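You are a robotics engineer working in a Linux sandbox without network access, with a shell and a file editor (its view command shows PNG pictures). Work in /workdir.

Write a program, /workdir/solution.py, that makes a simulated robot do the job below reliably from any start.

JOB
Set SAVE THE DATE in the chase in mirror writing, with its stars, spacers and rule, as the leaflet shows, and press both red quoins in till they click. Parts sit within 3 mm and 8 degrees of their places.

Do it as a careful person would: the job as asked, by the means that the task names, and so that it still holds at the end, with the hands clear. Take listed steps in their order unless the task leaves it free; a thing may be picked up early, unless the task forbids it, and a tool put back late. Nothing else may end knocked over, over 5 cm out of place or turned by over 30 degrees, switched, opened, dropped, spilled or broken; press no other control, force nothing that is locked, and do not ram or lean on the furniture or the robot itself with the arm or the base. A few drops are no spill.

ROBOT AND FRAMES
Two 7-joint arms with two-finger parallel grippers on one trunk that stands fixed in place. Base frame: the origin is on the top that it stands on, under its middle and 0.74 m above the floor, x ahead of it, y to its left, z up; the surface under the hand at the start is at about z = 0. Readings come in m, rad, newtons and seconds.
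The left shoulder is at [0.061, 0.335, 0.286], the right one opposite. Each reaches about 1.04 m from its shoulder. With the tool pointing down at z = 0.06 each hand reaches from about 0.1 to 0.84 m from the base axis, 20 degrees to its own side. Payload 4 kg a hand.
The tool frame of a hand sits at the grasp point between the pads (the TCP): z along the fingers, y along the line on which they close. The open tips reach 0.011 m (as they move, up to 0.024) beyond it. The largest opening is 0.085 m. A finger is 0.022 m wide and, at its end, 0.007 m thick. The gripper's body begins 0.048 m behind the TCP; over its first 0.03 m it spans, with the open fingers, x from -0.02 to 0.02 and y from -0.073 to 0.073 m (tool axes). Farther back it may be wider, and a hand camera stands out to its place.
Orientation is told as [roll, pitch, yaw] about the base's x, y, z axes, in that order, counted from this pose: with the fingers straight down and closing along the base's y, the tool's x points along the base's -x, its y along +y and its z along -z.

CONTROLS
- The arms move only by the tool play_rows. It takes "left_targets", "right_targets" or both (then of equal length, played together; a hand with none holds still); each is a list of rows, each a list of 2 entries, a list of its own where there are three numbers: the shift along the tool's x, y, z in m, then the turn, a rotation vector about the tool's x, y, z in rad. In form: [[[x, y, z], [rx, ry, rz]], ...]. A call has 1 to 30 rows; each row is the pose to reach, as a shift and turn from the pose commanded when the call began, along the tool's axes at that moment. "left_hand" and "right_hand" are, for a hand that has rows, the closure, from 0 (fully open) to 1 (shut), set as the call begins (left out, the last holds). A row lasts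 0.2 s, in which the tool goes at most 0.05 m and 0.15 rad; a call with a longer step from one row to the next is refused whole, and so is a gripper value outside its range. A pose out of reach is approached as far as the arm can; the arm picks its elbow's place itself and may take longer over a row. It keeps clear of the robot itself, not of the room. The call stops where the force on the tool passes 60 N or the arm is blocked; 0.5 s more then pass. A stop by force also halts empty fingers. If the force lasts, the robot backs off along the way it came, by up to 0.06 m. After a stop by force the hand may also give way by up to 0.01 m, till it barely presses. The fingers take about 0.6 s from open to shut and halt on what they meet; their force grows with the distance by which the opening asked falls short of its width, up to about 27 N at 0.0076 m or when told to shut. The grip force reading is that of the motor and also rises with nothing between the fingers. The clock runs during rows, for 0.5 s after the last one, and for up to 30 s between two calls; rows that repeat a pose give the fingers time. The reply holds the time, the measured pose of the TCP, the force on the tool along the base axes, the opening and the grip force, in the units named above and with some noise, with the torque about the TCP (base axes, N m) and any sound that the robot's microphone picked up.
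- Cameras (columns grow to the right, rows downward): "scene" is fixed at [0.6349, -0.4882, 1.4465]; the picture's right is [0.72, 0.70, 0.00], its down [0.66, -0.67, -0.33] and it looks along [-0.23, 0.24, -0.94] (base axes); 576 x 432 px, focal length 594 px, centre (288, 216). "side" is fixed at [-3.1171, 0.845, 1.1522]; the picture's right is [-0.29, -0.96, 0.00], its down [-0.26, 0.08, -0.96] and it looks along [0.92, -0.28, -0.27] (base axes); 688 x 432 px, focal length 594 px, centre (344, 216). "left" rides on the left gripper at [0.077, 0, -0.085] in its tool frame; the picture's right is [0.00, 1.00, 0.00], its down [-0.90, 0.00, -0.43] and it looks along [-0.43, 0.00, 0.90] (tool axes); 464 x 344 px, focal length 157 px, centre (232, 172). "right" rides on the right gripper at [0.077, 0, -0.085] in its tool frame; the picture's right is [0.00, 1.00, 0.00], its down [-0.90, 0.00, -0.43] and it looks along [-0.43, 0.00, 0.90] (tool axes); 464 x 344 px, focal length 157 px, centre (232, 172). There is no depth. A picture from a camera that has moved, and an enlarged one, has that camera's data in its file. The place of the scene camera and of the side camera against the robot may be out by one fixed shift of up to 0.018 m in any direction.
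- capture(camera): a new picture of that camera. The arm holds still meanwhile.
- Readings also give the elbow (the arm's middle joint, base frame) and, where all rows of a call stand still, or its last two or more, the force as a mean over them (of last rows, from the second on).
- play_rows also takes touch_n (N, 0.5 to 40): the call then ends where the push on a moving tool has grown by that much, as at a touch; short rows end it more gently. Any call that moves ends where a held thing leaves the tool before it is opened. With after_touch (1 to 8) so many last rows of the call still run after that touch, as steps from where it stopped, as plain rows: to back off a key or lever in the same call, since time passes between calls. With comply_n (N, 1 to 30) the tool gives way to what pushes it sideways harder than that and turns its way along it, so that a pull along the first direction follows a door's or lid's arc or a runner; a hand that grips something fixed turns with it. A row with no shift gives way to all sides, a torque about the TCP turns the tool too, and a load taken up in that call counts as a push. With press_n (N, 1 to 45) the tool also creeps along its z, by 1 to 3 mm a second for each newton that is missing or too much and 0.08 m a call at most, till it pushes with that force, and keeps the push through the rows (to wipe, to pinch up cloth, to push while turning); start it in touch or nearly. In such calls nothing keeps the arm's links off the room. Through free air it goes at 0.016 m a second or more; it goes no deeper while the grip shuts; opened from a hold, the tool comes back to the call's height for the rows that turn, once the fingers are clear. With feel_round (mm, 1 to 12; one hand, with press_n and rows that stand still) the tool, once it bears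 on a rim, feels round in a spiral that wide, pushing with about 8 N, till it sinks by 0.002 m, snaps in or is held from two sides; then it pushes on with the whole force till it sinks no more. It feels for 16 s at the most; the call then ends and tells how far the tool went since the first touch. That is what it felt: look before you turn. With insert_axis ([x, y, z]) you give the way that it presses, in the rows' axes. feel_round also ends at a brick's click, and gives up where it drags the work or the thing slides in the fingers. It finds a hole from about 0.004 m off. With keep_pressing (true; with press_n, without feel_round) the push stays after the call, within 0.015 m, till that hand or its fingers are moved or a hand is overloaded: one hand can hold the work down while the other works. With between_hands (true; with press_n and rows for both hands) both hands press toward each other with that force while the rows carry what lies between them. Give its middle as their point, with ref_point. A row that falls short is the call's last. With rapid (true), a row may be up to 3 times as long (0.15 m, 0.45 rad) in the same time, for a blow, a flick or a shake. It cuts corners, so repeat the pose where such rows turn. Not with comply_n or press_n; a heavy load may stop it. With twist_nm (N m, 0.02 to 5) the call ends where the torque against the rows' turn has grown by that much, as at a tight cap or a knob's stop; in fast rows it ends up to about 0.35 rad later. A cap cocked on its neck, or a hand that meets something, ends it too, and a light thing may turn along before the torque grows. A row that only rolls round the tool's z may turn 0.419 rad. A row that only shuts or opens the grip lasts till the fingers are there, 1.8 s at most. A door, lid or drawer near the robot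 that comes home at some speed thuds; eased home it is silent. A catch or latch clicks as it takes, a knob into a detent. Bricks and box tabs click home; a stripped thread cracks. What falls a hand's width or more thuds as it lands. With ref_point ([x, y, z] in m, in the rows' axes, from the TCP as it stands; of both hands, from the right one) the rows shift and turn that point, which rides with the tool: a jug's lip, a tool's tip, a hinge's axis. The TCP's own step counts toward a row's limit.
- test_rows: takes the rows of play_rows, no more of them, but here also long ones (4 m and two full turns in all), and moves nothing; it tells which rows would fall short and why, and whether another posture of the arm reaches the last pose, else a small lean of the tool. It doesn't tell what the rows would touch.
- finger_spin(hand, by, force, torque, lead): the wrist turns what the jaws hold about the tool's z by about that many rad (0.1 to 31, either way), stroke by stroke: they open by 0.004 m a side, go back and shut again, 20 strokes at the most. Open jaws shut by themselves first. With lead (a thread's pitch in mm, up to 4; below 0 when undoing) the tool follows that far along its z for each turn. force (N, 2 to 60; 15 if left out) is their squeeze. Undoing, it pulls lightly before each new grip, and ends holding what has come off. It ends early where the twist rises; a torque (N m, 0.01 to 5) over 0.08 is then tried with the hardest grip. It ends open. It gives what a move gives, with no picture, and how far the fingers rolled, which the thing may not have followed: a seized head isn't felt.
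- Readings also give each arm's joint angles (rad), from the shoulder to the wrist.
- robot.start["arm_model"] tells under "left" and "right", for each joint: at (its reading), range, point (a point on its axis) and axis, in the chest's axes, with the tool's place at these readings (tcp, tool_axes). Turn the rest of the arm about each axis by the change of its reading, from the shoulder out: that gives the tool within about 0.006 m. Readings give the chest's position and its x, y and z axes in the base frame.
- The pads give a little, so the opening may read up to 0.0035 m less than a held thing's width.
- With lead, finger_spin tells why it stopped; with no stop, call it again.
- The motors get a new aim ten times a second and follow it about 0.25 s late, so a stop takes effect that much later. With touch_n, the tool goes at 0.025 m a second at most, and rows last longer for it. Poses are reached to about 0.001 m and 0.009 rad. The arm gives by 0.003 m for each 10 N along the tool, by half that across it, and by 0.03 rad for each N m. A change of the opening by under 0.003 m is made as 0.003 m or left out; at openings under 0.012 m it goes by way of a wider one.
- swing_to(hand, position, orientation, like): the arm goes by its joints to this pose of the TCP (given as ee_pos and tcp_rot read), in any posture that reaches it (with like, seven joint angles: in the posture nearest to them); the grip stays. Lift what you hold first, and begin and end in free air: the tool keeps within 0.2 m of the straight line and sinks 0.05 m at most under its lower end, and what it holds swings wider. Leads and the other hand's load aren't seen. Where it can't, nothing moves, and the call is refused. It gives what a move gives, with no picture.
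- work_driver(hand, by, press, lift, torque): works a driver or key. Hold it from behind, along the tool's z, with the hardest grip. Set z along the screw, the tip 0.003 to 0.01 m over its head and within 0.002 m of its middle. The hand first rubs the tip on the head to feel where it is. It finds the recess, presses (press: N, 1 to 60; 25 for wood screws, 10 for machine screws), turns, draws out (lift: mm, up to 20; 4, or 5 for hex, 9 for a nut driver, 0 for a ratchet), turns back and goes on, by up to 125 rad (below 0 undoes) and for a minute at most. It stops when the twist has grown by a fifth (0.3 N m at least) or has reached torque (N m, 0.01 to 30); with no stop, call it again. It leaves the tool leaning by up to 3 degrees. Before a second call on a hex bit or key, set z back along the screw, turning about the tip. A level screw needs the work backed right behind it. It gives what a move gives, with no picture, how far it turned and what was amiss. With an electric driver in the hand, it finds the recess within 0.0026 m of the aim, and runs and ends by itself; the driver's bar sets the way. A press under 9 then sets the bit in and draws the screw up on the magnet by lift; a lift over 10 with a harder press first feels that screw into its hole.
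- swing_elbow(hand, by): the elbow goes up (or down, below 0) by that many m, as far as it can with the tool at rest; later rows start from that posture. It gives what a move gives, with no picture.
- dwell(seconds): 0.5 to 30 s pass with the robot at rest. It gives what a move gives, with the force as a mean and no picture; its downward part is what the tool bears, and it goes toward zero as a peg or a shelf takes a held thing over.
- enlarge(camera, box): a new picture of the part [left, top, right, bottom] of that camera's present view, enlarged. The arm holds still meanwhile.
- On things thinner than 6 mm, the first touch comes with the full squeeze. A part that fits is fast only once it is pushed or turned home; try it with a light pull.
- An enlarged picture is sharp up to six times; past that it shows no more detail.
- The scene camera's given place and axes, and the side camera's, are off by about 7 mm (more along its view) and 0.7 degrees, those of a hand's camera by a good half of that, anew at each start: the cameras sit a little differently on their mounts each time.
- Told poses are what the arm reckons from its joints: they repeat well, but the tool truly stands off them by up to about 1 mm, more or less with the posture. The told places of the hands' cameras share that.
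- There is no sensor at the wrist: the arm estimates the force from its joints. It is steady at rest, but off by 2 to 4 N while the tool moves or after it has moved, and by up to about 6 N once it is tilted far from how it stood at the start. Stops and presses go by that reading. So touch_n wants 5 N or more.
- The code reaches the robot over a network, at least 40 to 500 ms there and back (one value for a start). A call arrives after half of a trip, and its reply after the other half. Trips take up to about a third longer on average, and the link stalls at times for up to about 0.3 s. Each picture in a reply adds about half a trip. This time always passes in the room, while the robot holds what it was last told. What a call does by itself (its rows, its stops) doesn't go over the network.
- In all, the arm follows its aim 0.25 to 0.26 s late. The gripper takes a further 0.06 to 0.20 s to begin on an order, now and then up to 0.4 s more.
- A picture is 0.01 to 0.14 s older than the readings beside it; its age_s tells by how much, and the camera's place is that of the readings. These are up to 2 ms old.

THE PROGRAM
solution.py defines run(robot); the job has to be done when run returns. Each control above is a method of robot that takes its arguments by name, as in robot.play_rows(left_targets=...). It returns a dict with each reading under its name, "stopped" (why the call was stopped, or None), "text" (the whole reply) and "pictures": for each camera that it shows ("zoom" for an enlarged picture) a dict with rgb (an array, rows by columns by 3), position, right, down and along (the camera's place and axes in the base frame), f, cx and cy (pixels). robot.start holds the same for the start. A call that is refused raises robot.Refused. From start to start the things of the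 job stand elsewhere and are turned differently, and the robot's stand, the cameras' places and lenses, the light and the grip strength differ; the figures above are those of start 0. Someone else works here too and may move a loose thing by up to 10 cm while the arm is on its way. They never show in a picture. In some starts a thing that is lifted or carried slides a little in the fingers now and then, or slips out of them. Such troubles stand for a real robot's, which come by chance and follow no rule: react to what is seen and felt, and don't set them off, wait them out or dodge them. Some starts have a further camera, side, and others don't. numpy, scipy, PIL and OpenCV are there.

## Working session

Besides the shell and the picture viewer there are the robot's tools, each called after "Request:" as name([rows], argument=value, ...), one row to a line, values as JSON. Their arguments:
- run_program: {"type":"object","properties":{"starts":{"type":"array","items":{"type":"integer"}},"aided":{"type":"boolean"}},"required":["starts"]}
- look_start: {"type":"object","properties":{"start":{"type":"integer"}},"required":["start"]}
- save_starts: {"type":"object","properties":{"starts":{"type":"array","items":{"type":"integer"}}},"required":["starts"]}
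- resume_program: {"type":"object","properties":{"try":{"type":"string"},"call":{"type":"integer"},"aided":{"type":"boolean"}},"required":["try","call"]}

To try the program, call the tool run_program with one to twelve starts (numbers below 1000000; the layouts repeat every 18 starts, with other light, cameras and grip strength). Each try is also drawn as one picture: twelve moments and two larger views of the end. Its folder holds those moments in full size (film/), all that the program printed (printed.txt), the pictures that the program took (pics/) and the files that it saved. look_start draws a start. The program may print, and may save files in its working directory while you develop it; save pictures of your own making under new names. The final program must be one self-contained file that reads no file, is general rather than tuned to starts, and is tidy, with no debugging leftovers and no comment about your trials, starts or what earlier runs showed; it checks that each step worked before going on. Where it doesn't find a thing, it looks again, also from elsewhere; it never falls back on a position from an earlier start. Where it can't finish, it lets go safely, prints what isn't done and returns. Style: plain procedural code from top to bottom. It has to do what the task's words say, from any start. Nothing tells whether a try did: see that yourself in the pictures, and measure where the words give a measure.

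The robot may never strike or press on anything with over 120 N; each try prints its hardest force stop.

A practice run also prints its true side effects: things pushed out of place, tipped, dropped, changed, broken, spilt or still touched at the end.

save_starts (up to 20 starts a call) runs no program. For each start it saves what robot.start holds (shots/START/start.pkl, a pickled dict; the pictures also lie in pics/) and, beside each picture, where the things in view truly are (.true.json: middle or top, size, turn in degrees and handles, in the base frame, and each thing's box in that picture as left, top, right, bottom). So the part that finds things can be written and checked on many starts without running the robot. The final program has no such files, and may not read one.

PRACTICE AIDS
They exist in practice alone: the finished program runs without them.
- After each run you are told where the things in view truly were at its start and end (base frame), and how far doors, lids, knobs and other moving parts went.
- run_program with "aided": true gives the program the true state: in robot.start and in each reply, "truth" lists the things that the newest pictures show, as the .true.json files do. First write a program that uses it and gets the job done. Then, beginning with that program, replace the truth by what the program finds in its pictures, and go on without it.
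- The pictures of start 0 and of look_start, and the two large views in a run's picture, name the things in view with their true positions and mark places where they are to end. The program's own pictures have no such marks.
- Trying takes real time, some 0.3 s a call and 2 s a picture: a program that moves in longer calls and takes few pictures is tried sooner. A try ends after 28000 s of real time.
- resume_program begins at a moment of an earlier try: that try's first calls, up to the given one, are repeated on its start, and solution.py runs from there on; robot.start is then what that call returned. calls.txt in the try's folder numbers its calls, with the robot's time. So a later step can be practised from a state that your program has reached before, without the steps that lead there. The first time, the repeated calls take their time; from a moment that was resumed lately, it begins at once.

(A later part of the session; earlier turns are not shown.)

View /workdir/v/a.png

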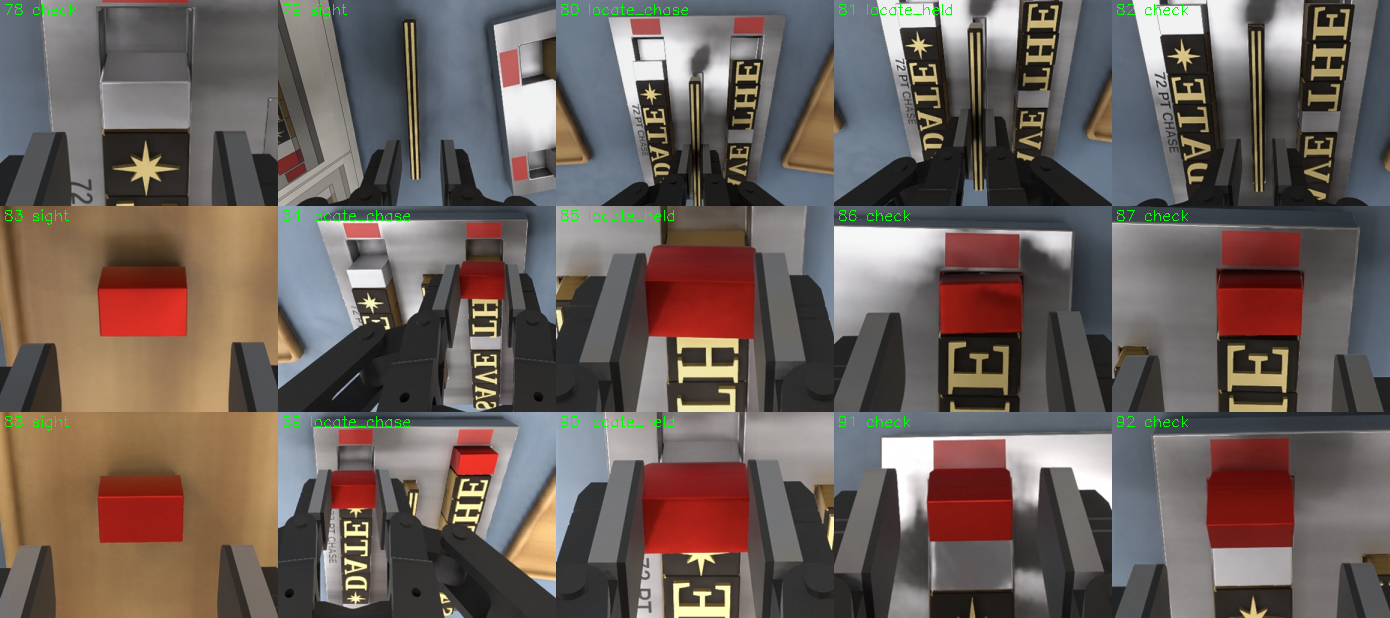

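```bash
cd /workdir && sed -n '/^quoin/,$p' runs/011_start8/log.txt | grep -v travel | sed -e "s/'chest[^']*',//g; s/'[a-z]*_\(tcp_rot\|elbow\|moment\|finger_force\|grip_width\)[^']*',//g; s/the force on the tool changed.*//; s/'head[^']*',//" | cut -c1-200; for s in 1 5 8 10; do echo == $s; awk '/^[A-Za-z]+: (left|right)/{k=$1} /tilted/{t=$7" "$NF} /^  held \[/{printf "%s z%s y%s p%s/%s| ",k,$4,$NF,t,$9}' runs/011_start$s/log.txt | tr -d '[],'; echo; done
```

```text
quoin: left cost 0.00 lean 0.00 turn 3.1 relay False clock 637.1
    [pic 92 sight]
  seen quoin off [0.2 0.1 0. ] turn -0.3
  gripped 0.0255 err [[0.2, 0.2, -0.5], [-5.0, -2.0, 2.3]]
    [pic 93 locate_chase]
  chase off [0.44 0.53] turn -0.20 support 0.40
    [pic 94 locate_held]
  tilted [[-0.4, -1.7, -1.6], [4.9, 349.4, -25.2]] support 0.64
  held [[-0.4, -1.7, -1.6], [4.9, 349.4, -25.2]] support 0.64 in tool y 1.33
! mishap at 651.5: something is in the way of the quoin
quoin: left cost 0.24 lean 0.00 turn 3.1 relay False clock 662.9
    [pic 95 sight]
  seen quoin off [-4.8  0.8 -0. ] turn 0.7
  gripped 0.0253 err [[-0.1, 0.4, -0.3], [-2.0, -5.0, 2.4]]
    [pic 96 locate_chase]
  chase off [0.01 0.18] turn -0.01 support 0.44
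    [pic 97 locate_held]
  tilted [[-0.1, -1.7, -2.8], [1.4, 282.7, -4.3]] support 0.67
  held [[-0.1, -1.7, -2.8], [1.4, 282.7, -4.3]] support 0.67 in tool y 1.29
  mouth [[-1.1, -0.1, 0.8], [-5.4, 1.7, -1.8]]
  down False [[-1.2, -0.2, -1.5], [1.3, 5.7, 2.1]] F [-0.2, 5.0, 7.3]
    [pic 98 check]
  check [[-1.3, -1.3, 0.0], [0.0, 0.0, -1.8]] support 0.69
  press True z 0.4 ['clock: 697.4',  'left_wrist_force: [-1.3, -2.3, 2.7]',        "stopped in row 17 (left hand): 
  press True z 0.4 ['clock: 699.6',  'left_wrist_force: [-1.1, -2.5, 2.8]',        "stopped in row 7 (left hand): 
  press True z 0.4 ['clock: 701.7',  'left_wrist_force: [-1.8, -2.3, 2.1]',        "stopped in row 7 (left hand): 
  press True z 0.7 ['clock: 703.8',  'left_wrist_force: [-1.0, -3.3, 1.7]',        "stopped in row 6 (left hand): 
    [pic 99 check]
  check [[-0.8, -0.5, 0.0], [0.0, 0.0, 5.5]] support 1.00
quoin: left cost 0.30 lean 0.00 turn 3.1 relay False clock 706.6
    [pic 100 sight]
  seen quoin off [-0.3 -1.5  0. ] turn 0.6
  gripped 0.0253 err [[-0.8, -0.2, -0.7], [-4.0, 0.0, -1.5]]
    [pic 101 locate_chase]
  chase off [-0.05 -0.54] turn 0.21 support 0.47
    [pic 102 locate_held]
  tilted [[-0.1, -1.3, -2.2], [0.8, 195.3, -8.7]] support 0.66
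  held [[-0.1, -1.3, -2.2], [0.8, 195.3, -8.7]] support 0.66 in tool y 1.41
  mouth [[-0.4, 0.2, 0.4], [-8.8, -0.8, 2.0]]
  down True [[-1.2, 0.1, 7.8], [-0.9, -1.7, -0.4]] F [0.3, 1.9, 0.5]
  down False [[-0.9, 1.1, -0.8], [1.0, 0.3, 1.9]] F [0.9, 4.9, 4.6]
    [pic 103 check]
  check [[-0.9, 0.5, 0.0], [0.0, 0.0, -18.5]] support 0.98
  press True z 0.6 ['clock: 739.5',  'left_wrist_force: [-1.7, -1.4, 2.2]',        "stopped in row 16 (left hand): 
  press True z 0.5 ['clock: 741.7',  'left_wrist_force: [-1.3, -1.7, 1.3]',        "stopped in row 7 (left hand): 
  press True z 0.5 ['clock: 743.8',  'left_wrist_force: [-0.7, -1.7, 1.9]',        "stopped in row 7 (left hand): 
  press True z 0.5 ['clock: 745.9',  'left_wrist_force: [0.1, -1.3, 1.9]',        "stopped in row 6 (left hand): 
    [pic 104 check]
  check [[-0.8, 0.8, 0.0], [0.0, 0.0, -21.5]] support 1.00
END real 1042 pictures 105
== 1
S: z0.5 y0.33 p-0.1 0.76/0.75| A: z1.1 y-0.26 p-1.2 0.83/0.83| V: z0.5 y-0.02 p-0.7 0.81/0.81| E: z0.6 y0.01 p0.7 0.85/0.85| spacer: z-0.2 y-0.46 p-17.9 0.74/0.74| T: z0.8 y0.22 p-3.9 0.79/0.79| H: z-1.1 y-0.05 p-6.6 0.79/0.55| E: z0.0 y-0.36 p-5.6 0.85/0.85| spacer: z0.2 y-0.41 p2.4 0.80/0.80| star: z0.7 y0.48 p-1.7 0.85/0.85| D: z2.0 y-0.16 p2.5 0.81/0.80| A: z0.7 y0.29 p-10.3 0.83/0.83| T: z0.8 y0.07 p1.3 0.80/0.80| E: z0.7 y-0.46 p-3.2 0.84/0.84| star: z2.0 y-0.69 p-3.8 0.83/0.83| spacer: z-0.2 y-0.11 p-9.4 0.72/0.73| rule: z0.0 y-0.65 p-9.4 0.72/0.66| quoin: z-4.4 y-0.93 p-28.3 0.63/0.63| quoin: z-2.4 y0.17 p10.9 0.59/0.59| 
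== 5
S: z-2.1 y0.72 p3.8 0.80/0.80| A: z0.4 y-0.25 p-0.2 0.84/0.84| V: z-0.6 y-0.16 p1.9 0.87/0.86| E: z0.2 y0.10 p1.1 0.84/0.86| spacer: z-0.7 y0.35 p0.6 0.68/0.70| T: z-0.6 y0.96 p0.5 0.86/0.83| H: z-1.4 y-0.94 p-0.6 0.94/0.95| E: z-0.3 y-0.04 p2.0 0.85/0.86| 
== 8
S: z-0.1 y1.30 p4.7 0.80/0.80| A: z1.2 y0.40 p10.0 0.92/0.90| V: z-0.5 y0.42 p1.7 0.95/0.95| E: z0.1 y0.32 p-2.6 0.94/0.93| spacer: z-0.7 y0.05 p3.7 0.80/0.78| T: z-0.1 y-0.24 p5.0 0.85/0.43| H: z-0.9 y1.24 p0.7 0.92/0.93| E: z0.6 y1.16 p0.3 0.88/0.88| spacer: z-1.6 y1.02 p10.4 0.80/0.80| star: z-0.7 y0.86 p-0.1 1.00/1.00| D: z-0.3 y0.99 p3.4 0.89/0.48| A: z-0.8 y0.54 p2.2 0.93/0.94| T: z-0.6 y-1.23 p-4.7 0.38/0.42| E: z0.0 y0.14 p1.3 0.84/0.84| star: z-1.4 y-0.06 p-0.7 0.99/0.35| star: z-1.3 y1.32 p-4.3 1.00/0.53| spacer: z-0.7 y0.55 p-1.0 0.74/0.74| rule: z0.0 y1.18 p-1.0 0.74/0.68| quoin: z-1.6 y1.33 p-25.2 0.64/0.64| quoin: z-2.8 y1.29 p-4.3 0.67/0.67| quoin: z-2.2 y1.41 p-8.7 0.66/0.66| 
== 10
S: z-0.4 y-0.22 p-4.1 0.75/0.75| A: z0.2 y0.39 p-6.9 0.86/0.86| V: z1.0 y0.73 p1.6 0.84/0.83| E: z0.1 y0.76 p5.6 0.87/0.87| spacer: z0.1 y0.22 p-3.2 0.78/0.77| T: z0.0 y0.18 p3.4 0.79/0.79| H: z0.3 y-0.24 p-11.2 0.75/0.49| E: z-0.3 y-1.21 p-3.6 0.81/0.39| E: z0.9 y-0.05 p-0.2 0.79/0.80| spacer: z-0.4 y-0.49 p-5.4 0.83/0.84| star: z-0.3 y0.62 p-3.2 0.87/0.87| D: z-0.5 y0.59 p-1.8 0.78/0.78| A: z1.2 y0.50 p6.3 0.86/0.86| T: z-0.7 y-0.05 p-10.0 0.82/0.82| E: z0.2 y0.30 p2.4 0.81/0.81| star: z0.9 y0.82 p6.2 0.85/0.85| spacer: z-1.6 y0.88 p5.1 0.85/0.85| rule: z0.0 y0.58 p5.1 0.85/0.79| quoin: z-2.3 y0.59 p-10.2 0.57/0.57| quoin: z0.7 y-0.28 p0.4 0.80/0.80| 
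```

```bash
cd /workdir && for s in 1 5 8 10; do echo == $s; awk '/^[A-Za-z]+: (left|right)/{printf "\n%s%s l%s ",$1,substr($2,1,1),$6} /chase off/{gsub(/[\[\]]/,"");printf "C(%s,%s,%s) ",$3,$4,$NF} /  down/{gsub(/[\[\],]/,"");printf "d(%s,%s) ",$4,$5} /stays/{printf "STAYS "} /slid/{gsub(/[\[\],]/,"");printf "s%s(%s) ",substr($2,1,1),$3} /  check/{gsub(/[\[\],]/,"");printf "k(%s,%s,%s) ",$2,$3,$NF} /mishap/{printf "!! "}' runs/011_start$s/log.txt | head -24 | paste - - | cut -c1-220; done
```

```text
== 1
	S:r l0.00 C(-1.01,7.14,0.39) d(0.4,0.5) sF(-0.6) k(-0.3,-0.0,0.93) 
A:r l0.00 C(0.09,-0.52,0.36) d(-0.4,1.4) sF(-1.0) k(-0.2,0.1,0.86) 	V:r l0.00 C(-0.53,0.35,0.57) d(-0.3,0.6) sF(-0.5) k(0.1,0.4,0.92) 
E:r l0.00 C(0.28,-0.14,0.62) d(-0.4,0.5) sF(-0.5) k(-0.3,0.1,0.93) 	spacer:r l0.00 C(-0.14,0.04,0.58) d(-0.2,-0.1) sF(-0.6) k(-0.4,0.2,0.97) 
T:r l0.00 C(0.09,-0.26,0.54) d(0.0,0.7) sF(-0.3) k(0.1,-0.2,0.92) 	H:r l0.00 C(0.12,0.1,0.59) d(0.2,1.2) sF(-0.3) k(-0.1,0.3,0.94) 
E:r l0.00 C(-0.21,-0.2,0.59) d(-0.5,0.0) sF(-0.1) k(0.2,-0.0,0.89) 	spacer:r l0.00 C(0.09,0.96,0.39) d(-0.6,0.1) sF(-1.1) k(-0.2,0.1,1.00) 
star:r l0.00 C(0.34,-0.1,0.39) d(-0.3,0.7) sF(-0.2) k(-0.4,-0.7,0.94) 	D:r l0.00 C(-0.26,-0.17,0.53) d(-0.2,2.1) sF(-0.7) k(-0.3,0.0,0.93) 
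A:r l0.00 C(0.24,-0.26,0.69) d(-0.3,0.6) sF(-0.3) k(-0.1,-0.1,0.93) 	T:r l0.00 C(-0.11,0.12,0.64) d(0.2,0.9) sF(-0.3) k(-0.0,0.2,0.92) 
E:l l0.00 C(-1.81,0.39,0.46) d(-0.1,0.7) sF(-1.0) k(0.7,-0.4,0.93) 	star:l l0.00 C(0.13,0.32,0.48) d(-0.5,2.0) sF(-0.8) k(0.3,-1.0,0.87) 
spacer:l l0.00 C(0.05,-0.75,0.36) d(-0.4,0.0) sF(-0.3) k(-0.3,-0.3,0.95) 	rule:l l0.00 C(-0.49,-0.26,0.40) d(0.2,2.5) k(0.3,0.2,0.98) 
quoin:l l0.00 C(0.73,-1.12,0.43) d(0.5,6.2) k(0.1,1.1,0.85) k(-0.1,1.2,0.80) 	quoin:r l0.00 C(1.39,1.46,0.53) d(0.5,3.2) k(1.5,0.1,0.50) k(1.9,-0.2,0.50) 
== 5
	S:r l0.00 C(-5.17,7.83,0.27) d(-0.0,-0.7) sF(0.1) k(-0.4,-0.0,0.93) 
A:l l0.00 C(1.55,-0.95,0.35) d(-0.3,0.4) sF(-0.9) k(-0.8,0.8,0.93) 	V:l l0.00 C(-0.78,0.41,0.66) d(-0.2,-0.8) sF(-0.0) k(0.1,0.4,0.92) 
E:l l0.00 !! 	E:l l0.00 C(0.11,-0.1,0.54) d(0.3,0.3) sF(-0.3) k(-0.5,0.4,0.93) 
spacer:r l0.00 !! 	spacer:r l0.00 C(-0.99,0.13,0.49) d(-0.0,-0.7) sF(0.2) k(-0.5,0.5,1.00) 
T:r l0.00 C(0.36,-0.1,0.44) d(-0.2,-0.6) sF(0.4) k(-0.8,0.3,0.99) 	H:l l0.00 C(0.52,0.13,0.56) d(0.2,-1.0) sF(-0.2) k(-0.1,0.3,0.99) 
E:l l0.00 C(-0.21,-0.42,0.45) d(0.1,-0.3) sF(-0.1) k(0.0,0.5,0.93) 	spacer:r l0.00 !! 
spacer:r l0.00 !! 	spacer:r l0.00 !! 
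spacer:r l0.00 !! !! 	spacer:r l0.00 !! 
spacer:r l0.15 !! 	spacer:r l0.15 !! 
spacer:r l0.00 !! 	spacer:r l0.00 !! 
== 8
	S:l l0.00 C(1.97,-1.62,0.26) d(0.2,0.0) sF(-0.0) k(0.0,-0.5,0.93) 
A:r l0.00 !! 	A:r l0.00 !! 
A:r l0.00 C(1.04,1.28,0.43) d(0.9,1.5) sF(-0.8) k(-0.5,-0.1,0.86) 	V:r l0.00 C(-0.11,-0.13,0.65) d(0.6,-0.3) sF(-0.5) k(-0.4,0.4,0.92) 
E:r l0.00 C(-0.06,0.01,0.57) d(0.0,-0.0) sF(-0.3) k(0.2,-0.0,0.88) 	spacer:r l0.00 C(0.14,0.09,0.56) d(0.2,-0.6) sF(-0.7) k(-0.9,0.5,1.00) 
T:l l0.00 C(-1.01,-1.4,0.51) d(1.1,0.0) sF(-0.6) k(-0.7,-0.2,0.94) 	H:l l0.10 C(0.14,0.17,0.48) d(0.5,-0.3) sF(-0.1) k(-0.1,-0.5,0.97) 
E:l l0.00 C(-0.29,0.04,0.38) d(0.4,0.7) sF(-0.5) k(-0.5,-0.2,0.92) 	spacer:l l0.00 C(-0.11,-0.27,0.34) d(0.5,-1.2) sF(0.0) k(-0.1,0.4,0.50) 
star:l l0.00 C(0.07,0.02,0.37) d(0.6,-0.7) sF(-0.2) k(0.1,-0.2,0.89) 	D:l l0.00 C(-0.27,-0.08,0.39) d(0.7,0.1) sF(0.7) k(0.0,0.1,0.95) 
A:r l0.00 C(1.5,1.39,0.62) d(0.0,-0.6) sF(-0.2) k(-0.3,-0.0,0.86) 	T:l l0.05 C(-1.27,-1.49,0.54) d(1.4,0.0) sF(-1.4) k(-1.6,0.1,0.90) 
E:r l0.00 C(1.31,1.68,0.63) d(-0.1,-0.1) sF(-0.4) k(-0.4,0.3,0.93) 	star:l l0.00 !! 
star:l l-0.15 C(-1.13,-1.62,0.39) !! 	star:l l0.00 C(0.23,-0.33,0.44) d(1.0,-1.2) sF(-1.6) k(-0.4,0.3,0.99) 
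spacer:r l0.00 C(0.64,1.56,0.50) d(0.5,-0.5) sF(-0.4) k(-0.3,0.8,0.99) 	rule:l l0.00 C(-1.26,-1.53,0.39) d(0.9,-0.2) k(0.3,0.5,0.77) 
quoin:l l0.00 C(0.44,0.53,0.40) !! 	quoin:l l0.00 C(0.01,0.18,0.44) d(-0.2,-1.5) k(-1.3,-1.3,0.69) k(-0.8,-0.5,1.00) 
== 10
	S:r l0.00 C(0.54,5.43,0.43) d(0.0,-0.2) sF(-0.2) k(0.1,0.4,0.92) 
A:l l0.00 C(0.13,-1.17,0.46) d(0.2,0.3) sF(-0.3) k(-0.3,0.1,0.98) 	V:l l0.00 C(-0.64,-0.32,0.43) d(0.7,0.8) sF(0.9) k(0.4,-0.1,0.99) 
E:l l0.00 C(0.11,0.17,0.40) d(0.1,0.2) sF(0.3) k(0.1,-0.2,0.96) 	spacer:l l0.00 C(0.07,-0.04,0.49) d(0.8,-0.0) sF(0.0) k(0.2,0.2,0.63) 
T:r l0.00 C(0.48,0.95,0.64) d(0.4,0.3) sF(-0.4) k(-1.2,0.0,0.96) 	H:r l0.00 C(0.29,-0.22,0.64) d(-0.2,0.6) sF(-0.2) k(-0.7,0.6,0.89) 
E:r l0.00 C(-0.56,-0.34,0.62) !! 	E:r l0.00 C(-0.02,0.06,0.60) d(-0.3,1.3) sF(-1.0) k(-0.1,-0.2,0.93) 
spacer:r l0.00 C(0.46,0.69,0.34) d(0.3,-0.5) sF(-0.9) k(-1.1,0.3,0.92) 	star:l l0.00 C(-0.48,-0.95,0.46) d(0.4,-0.1) sF(-0.2) k(-0.2,-0.5,0.92) 
D:l l0.00 C(0.03,-0.02,0.53) d(0.3,-0.3) sF(-0.4) k(-0.1,-0.2,0.97) 	A:l l0.00 C(-0.2,0.11,0.48) d(0.4,1.3) sF(0.3) k(-0.1,-0.3,0.98) 
T:r l0.00 C(0.75,1.01,0.56) d(0.3,-0.6) sF(0.3) k(0.2,0.3,0.98) 	E:r l0.00 C(0.25,-0.83,0.53) d(0.4,0.1) sF(-0.6) k(-1.0,0.1,0.94) 
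star:l l0.00 C(-0.73,-0.45,0.53) d(0.3,0.6) sF(0.4) k(-0.3,0.1,1.00) 	spacer:l l0.00 C(-0.15,0.21,0.48) d(0.7,-1.4) sF(-0.4) k(0.1,-0.6,0.64) 
rule:l l0.00 C(-0.03,-0.,0.51) d(0.1,-0.1) k(0.2,-0.2,0.92) 	quoin:l l0.00 C(-0.09,-0.07,0.49) d(1.4,16.3) STAYS !! 
quoin:l l0.00 !! 	quoin:r l-0.05 C(0.69,0.38,0.60) d(0.0,2.0) k(-0.1,-0.0,0.99) k(-0.7,0.5,0.99) 
quoin:r l0.00 !! 	quoin:l l0.00 !! 
```

```bash
cd /workdir && grep '^loose' runs/011_start5/log.txt | tr ' ' '\n' | grep spacer | tr '\n' ' '; echo; sed -n '/^E: left/,$p' runs/011_start5/log.txt | grep -E 'mishap|^spacer|pic|travel' | sed -n '1,12p;38,75p' | cut -c1-125; python3 dev/vw.py 011_start5 '(2|2[7-9]|3[0-6]|5[0-9]|6[0-5])' 7 0.42
```

```text
spacer(0.350,0.277,-79) spacer(0.380,0.413,-87) spacer(0.315,0.408,-91) spacer(0.189,-0.019,-91) 
   travel left [0.319 0.352 0.082] sag 0.001 q [-0.054, 0.342, 0.054, 2.416, -0.065, 0.386, -1.372]
    [pic 27 sight]
! mishap at 185.0: stopped in row 8 (left hand): the held thing left the tool; the commanded pose is now the measured one
   travel left [0.23  0.165 0.21 ] sag 0.001 q [0.433, -0.035, -0.321, 2.238, -0.012, 0.93, -1.306]
    [pic 28 scan]
   travel left [0.292 0.248 0.082] sag 0.001 q [0.271, 0.33, -0.082, 2.447, 0.079, 0.374, -1.545]
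    [pic 29 sight]
   travel left [0.265 0.13  0.082] sag 0.003 q [0.529, 0.396, -0.305, 2.33, 0.278, 0.442, -1.253]
    [pic 30 locate_chase]
    [pic 31 locate_held]
    [pic 32 check]
spacer: right cost 0.20 lean 0.00 turn 0.0 relay False clock 210.3
    [pic 47 sight]
   travel left [0.343 0.146 0.082] sag 0.002 q [0.543, 0.459, -0.045, 2.169, 0.051, 0.525, -0.822]
    [pic 48 locate_chase]
    [pic 49 locate_held]
    [pic 50 check]
spacer: right cost 0.68 lean 0.00 turn 0.0 relay False clock 344.8
! mishap at 357.9: the arm falls short
   travel right [0.31  0.115 0.21 ] sag -0.000 q [1.03, 0.555, -0.042, 1.422, 0.023, 1.164, 0.693]
    [pic 51 scan]
spacer: right cost 0.00 lean 0.00 turn 0.0 relay False clock 359.6
   travel right [0.365 0.138 0.082] sag 0.001 q [0.974, 0.813, -0.028, 1.388, 0.023, 0.944, 0.801]
    [pic 52 sight]
! mishap at 362.3: the spacer is not where it was
   travel left [0.306 0.126 0.21 ] sag 0.000 q [0.688, 0.152, -0.005, 2.037, 0.009, 0.953, -0.908]
    [pic 53 scan]
spacer: right cost 0.20 lean 0.00 turn 0.0 relay False clock 372.7
! mishap at 382.5: the arm falls short
   travel right [0.31  0.116 0.21 ] sag 0.001 q [1.018, 0.557, -0.058, 1.419, 0.028, 1.162, 0.684]
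    [pic 54 scan]
spacer: right cost 0.15 lean 0.00 turn 3.1 relay False clock 384.0
   travel right [0.334 0.238 0.082] sag 0.001 q [1.11, 0.969, -0.024, 1.044, 0.024, 1.129, 0.634]
    [pic 55 sight]
! mishap at 387.0: the spacer is not where it was
! mishap at 391.2: the arm falls short
   travel right [0.316 0.119 0.21 ] sag 0.039 q [1.587, 0.709, 0.976, 1.424, -0.59, 1.318, 1.185]
    [pic 56 scan]
spacer: right cost 0.15 lean 0.00 turn 3.1 relay False clock 394.9
   travel right [0.366 0.13  0.082] sag 0.006 q [1.169, 0.812, 0.333, 1.426, -0.297, 0.955, 1.037]
    [pic 57 sight]
! mishap at 397.6: the spacer is not where it was
   travel left [0.308 0.112 0.21 ] sag 0.001 q [0.661, 0.182, -0.061, 2.004, 0.012, 0.962, -1.049]
    [pic 58 scan]
spacer: right cost 1.40 lean 0.15 turn 0.0 relay False clock 408.4
   travel right [0.333 0.243 0.083] sag 0.001 q [1.051, 0.895, -0.061, 1.211, -0.051, 0.923, 0.707]
    [pic 59 sight]
! mishap at 419.1: the spacer is not where it was
   travel left [0.288 0.204 0.21 ] sag -0.000 q [0.504, 0.017, 0.007, 2.192, 0.0, 0.932, -1.243]
    [pic 60 scan]
```

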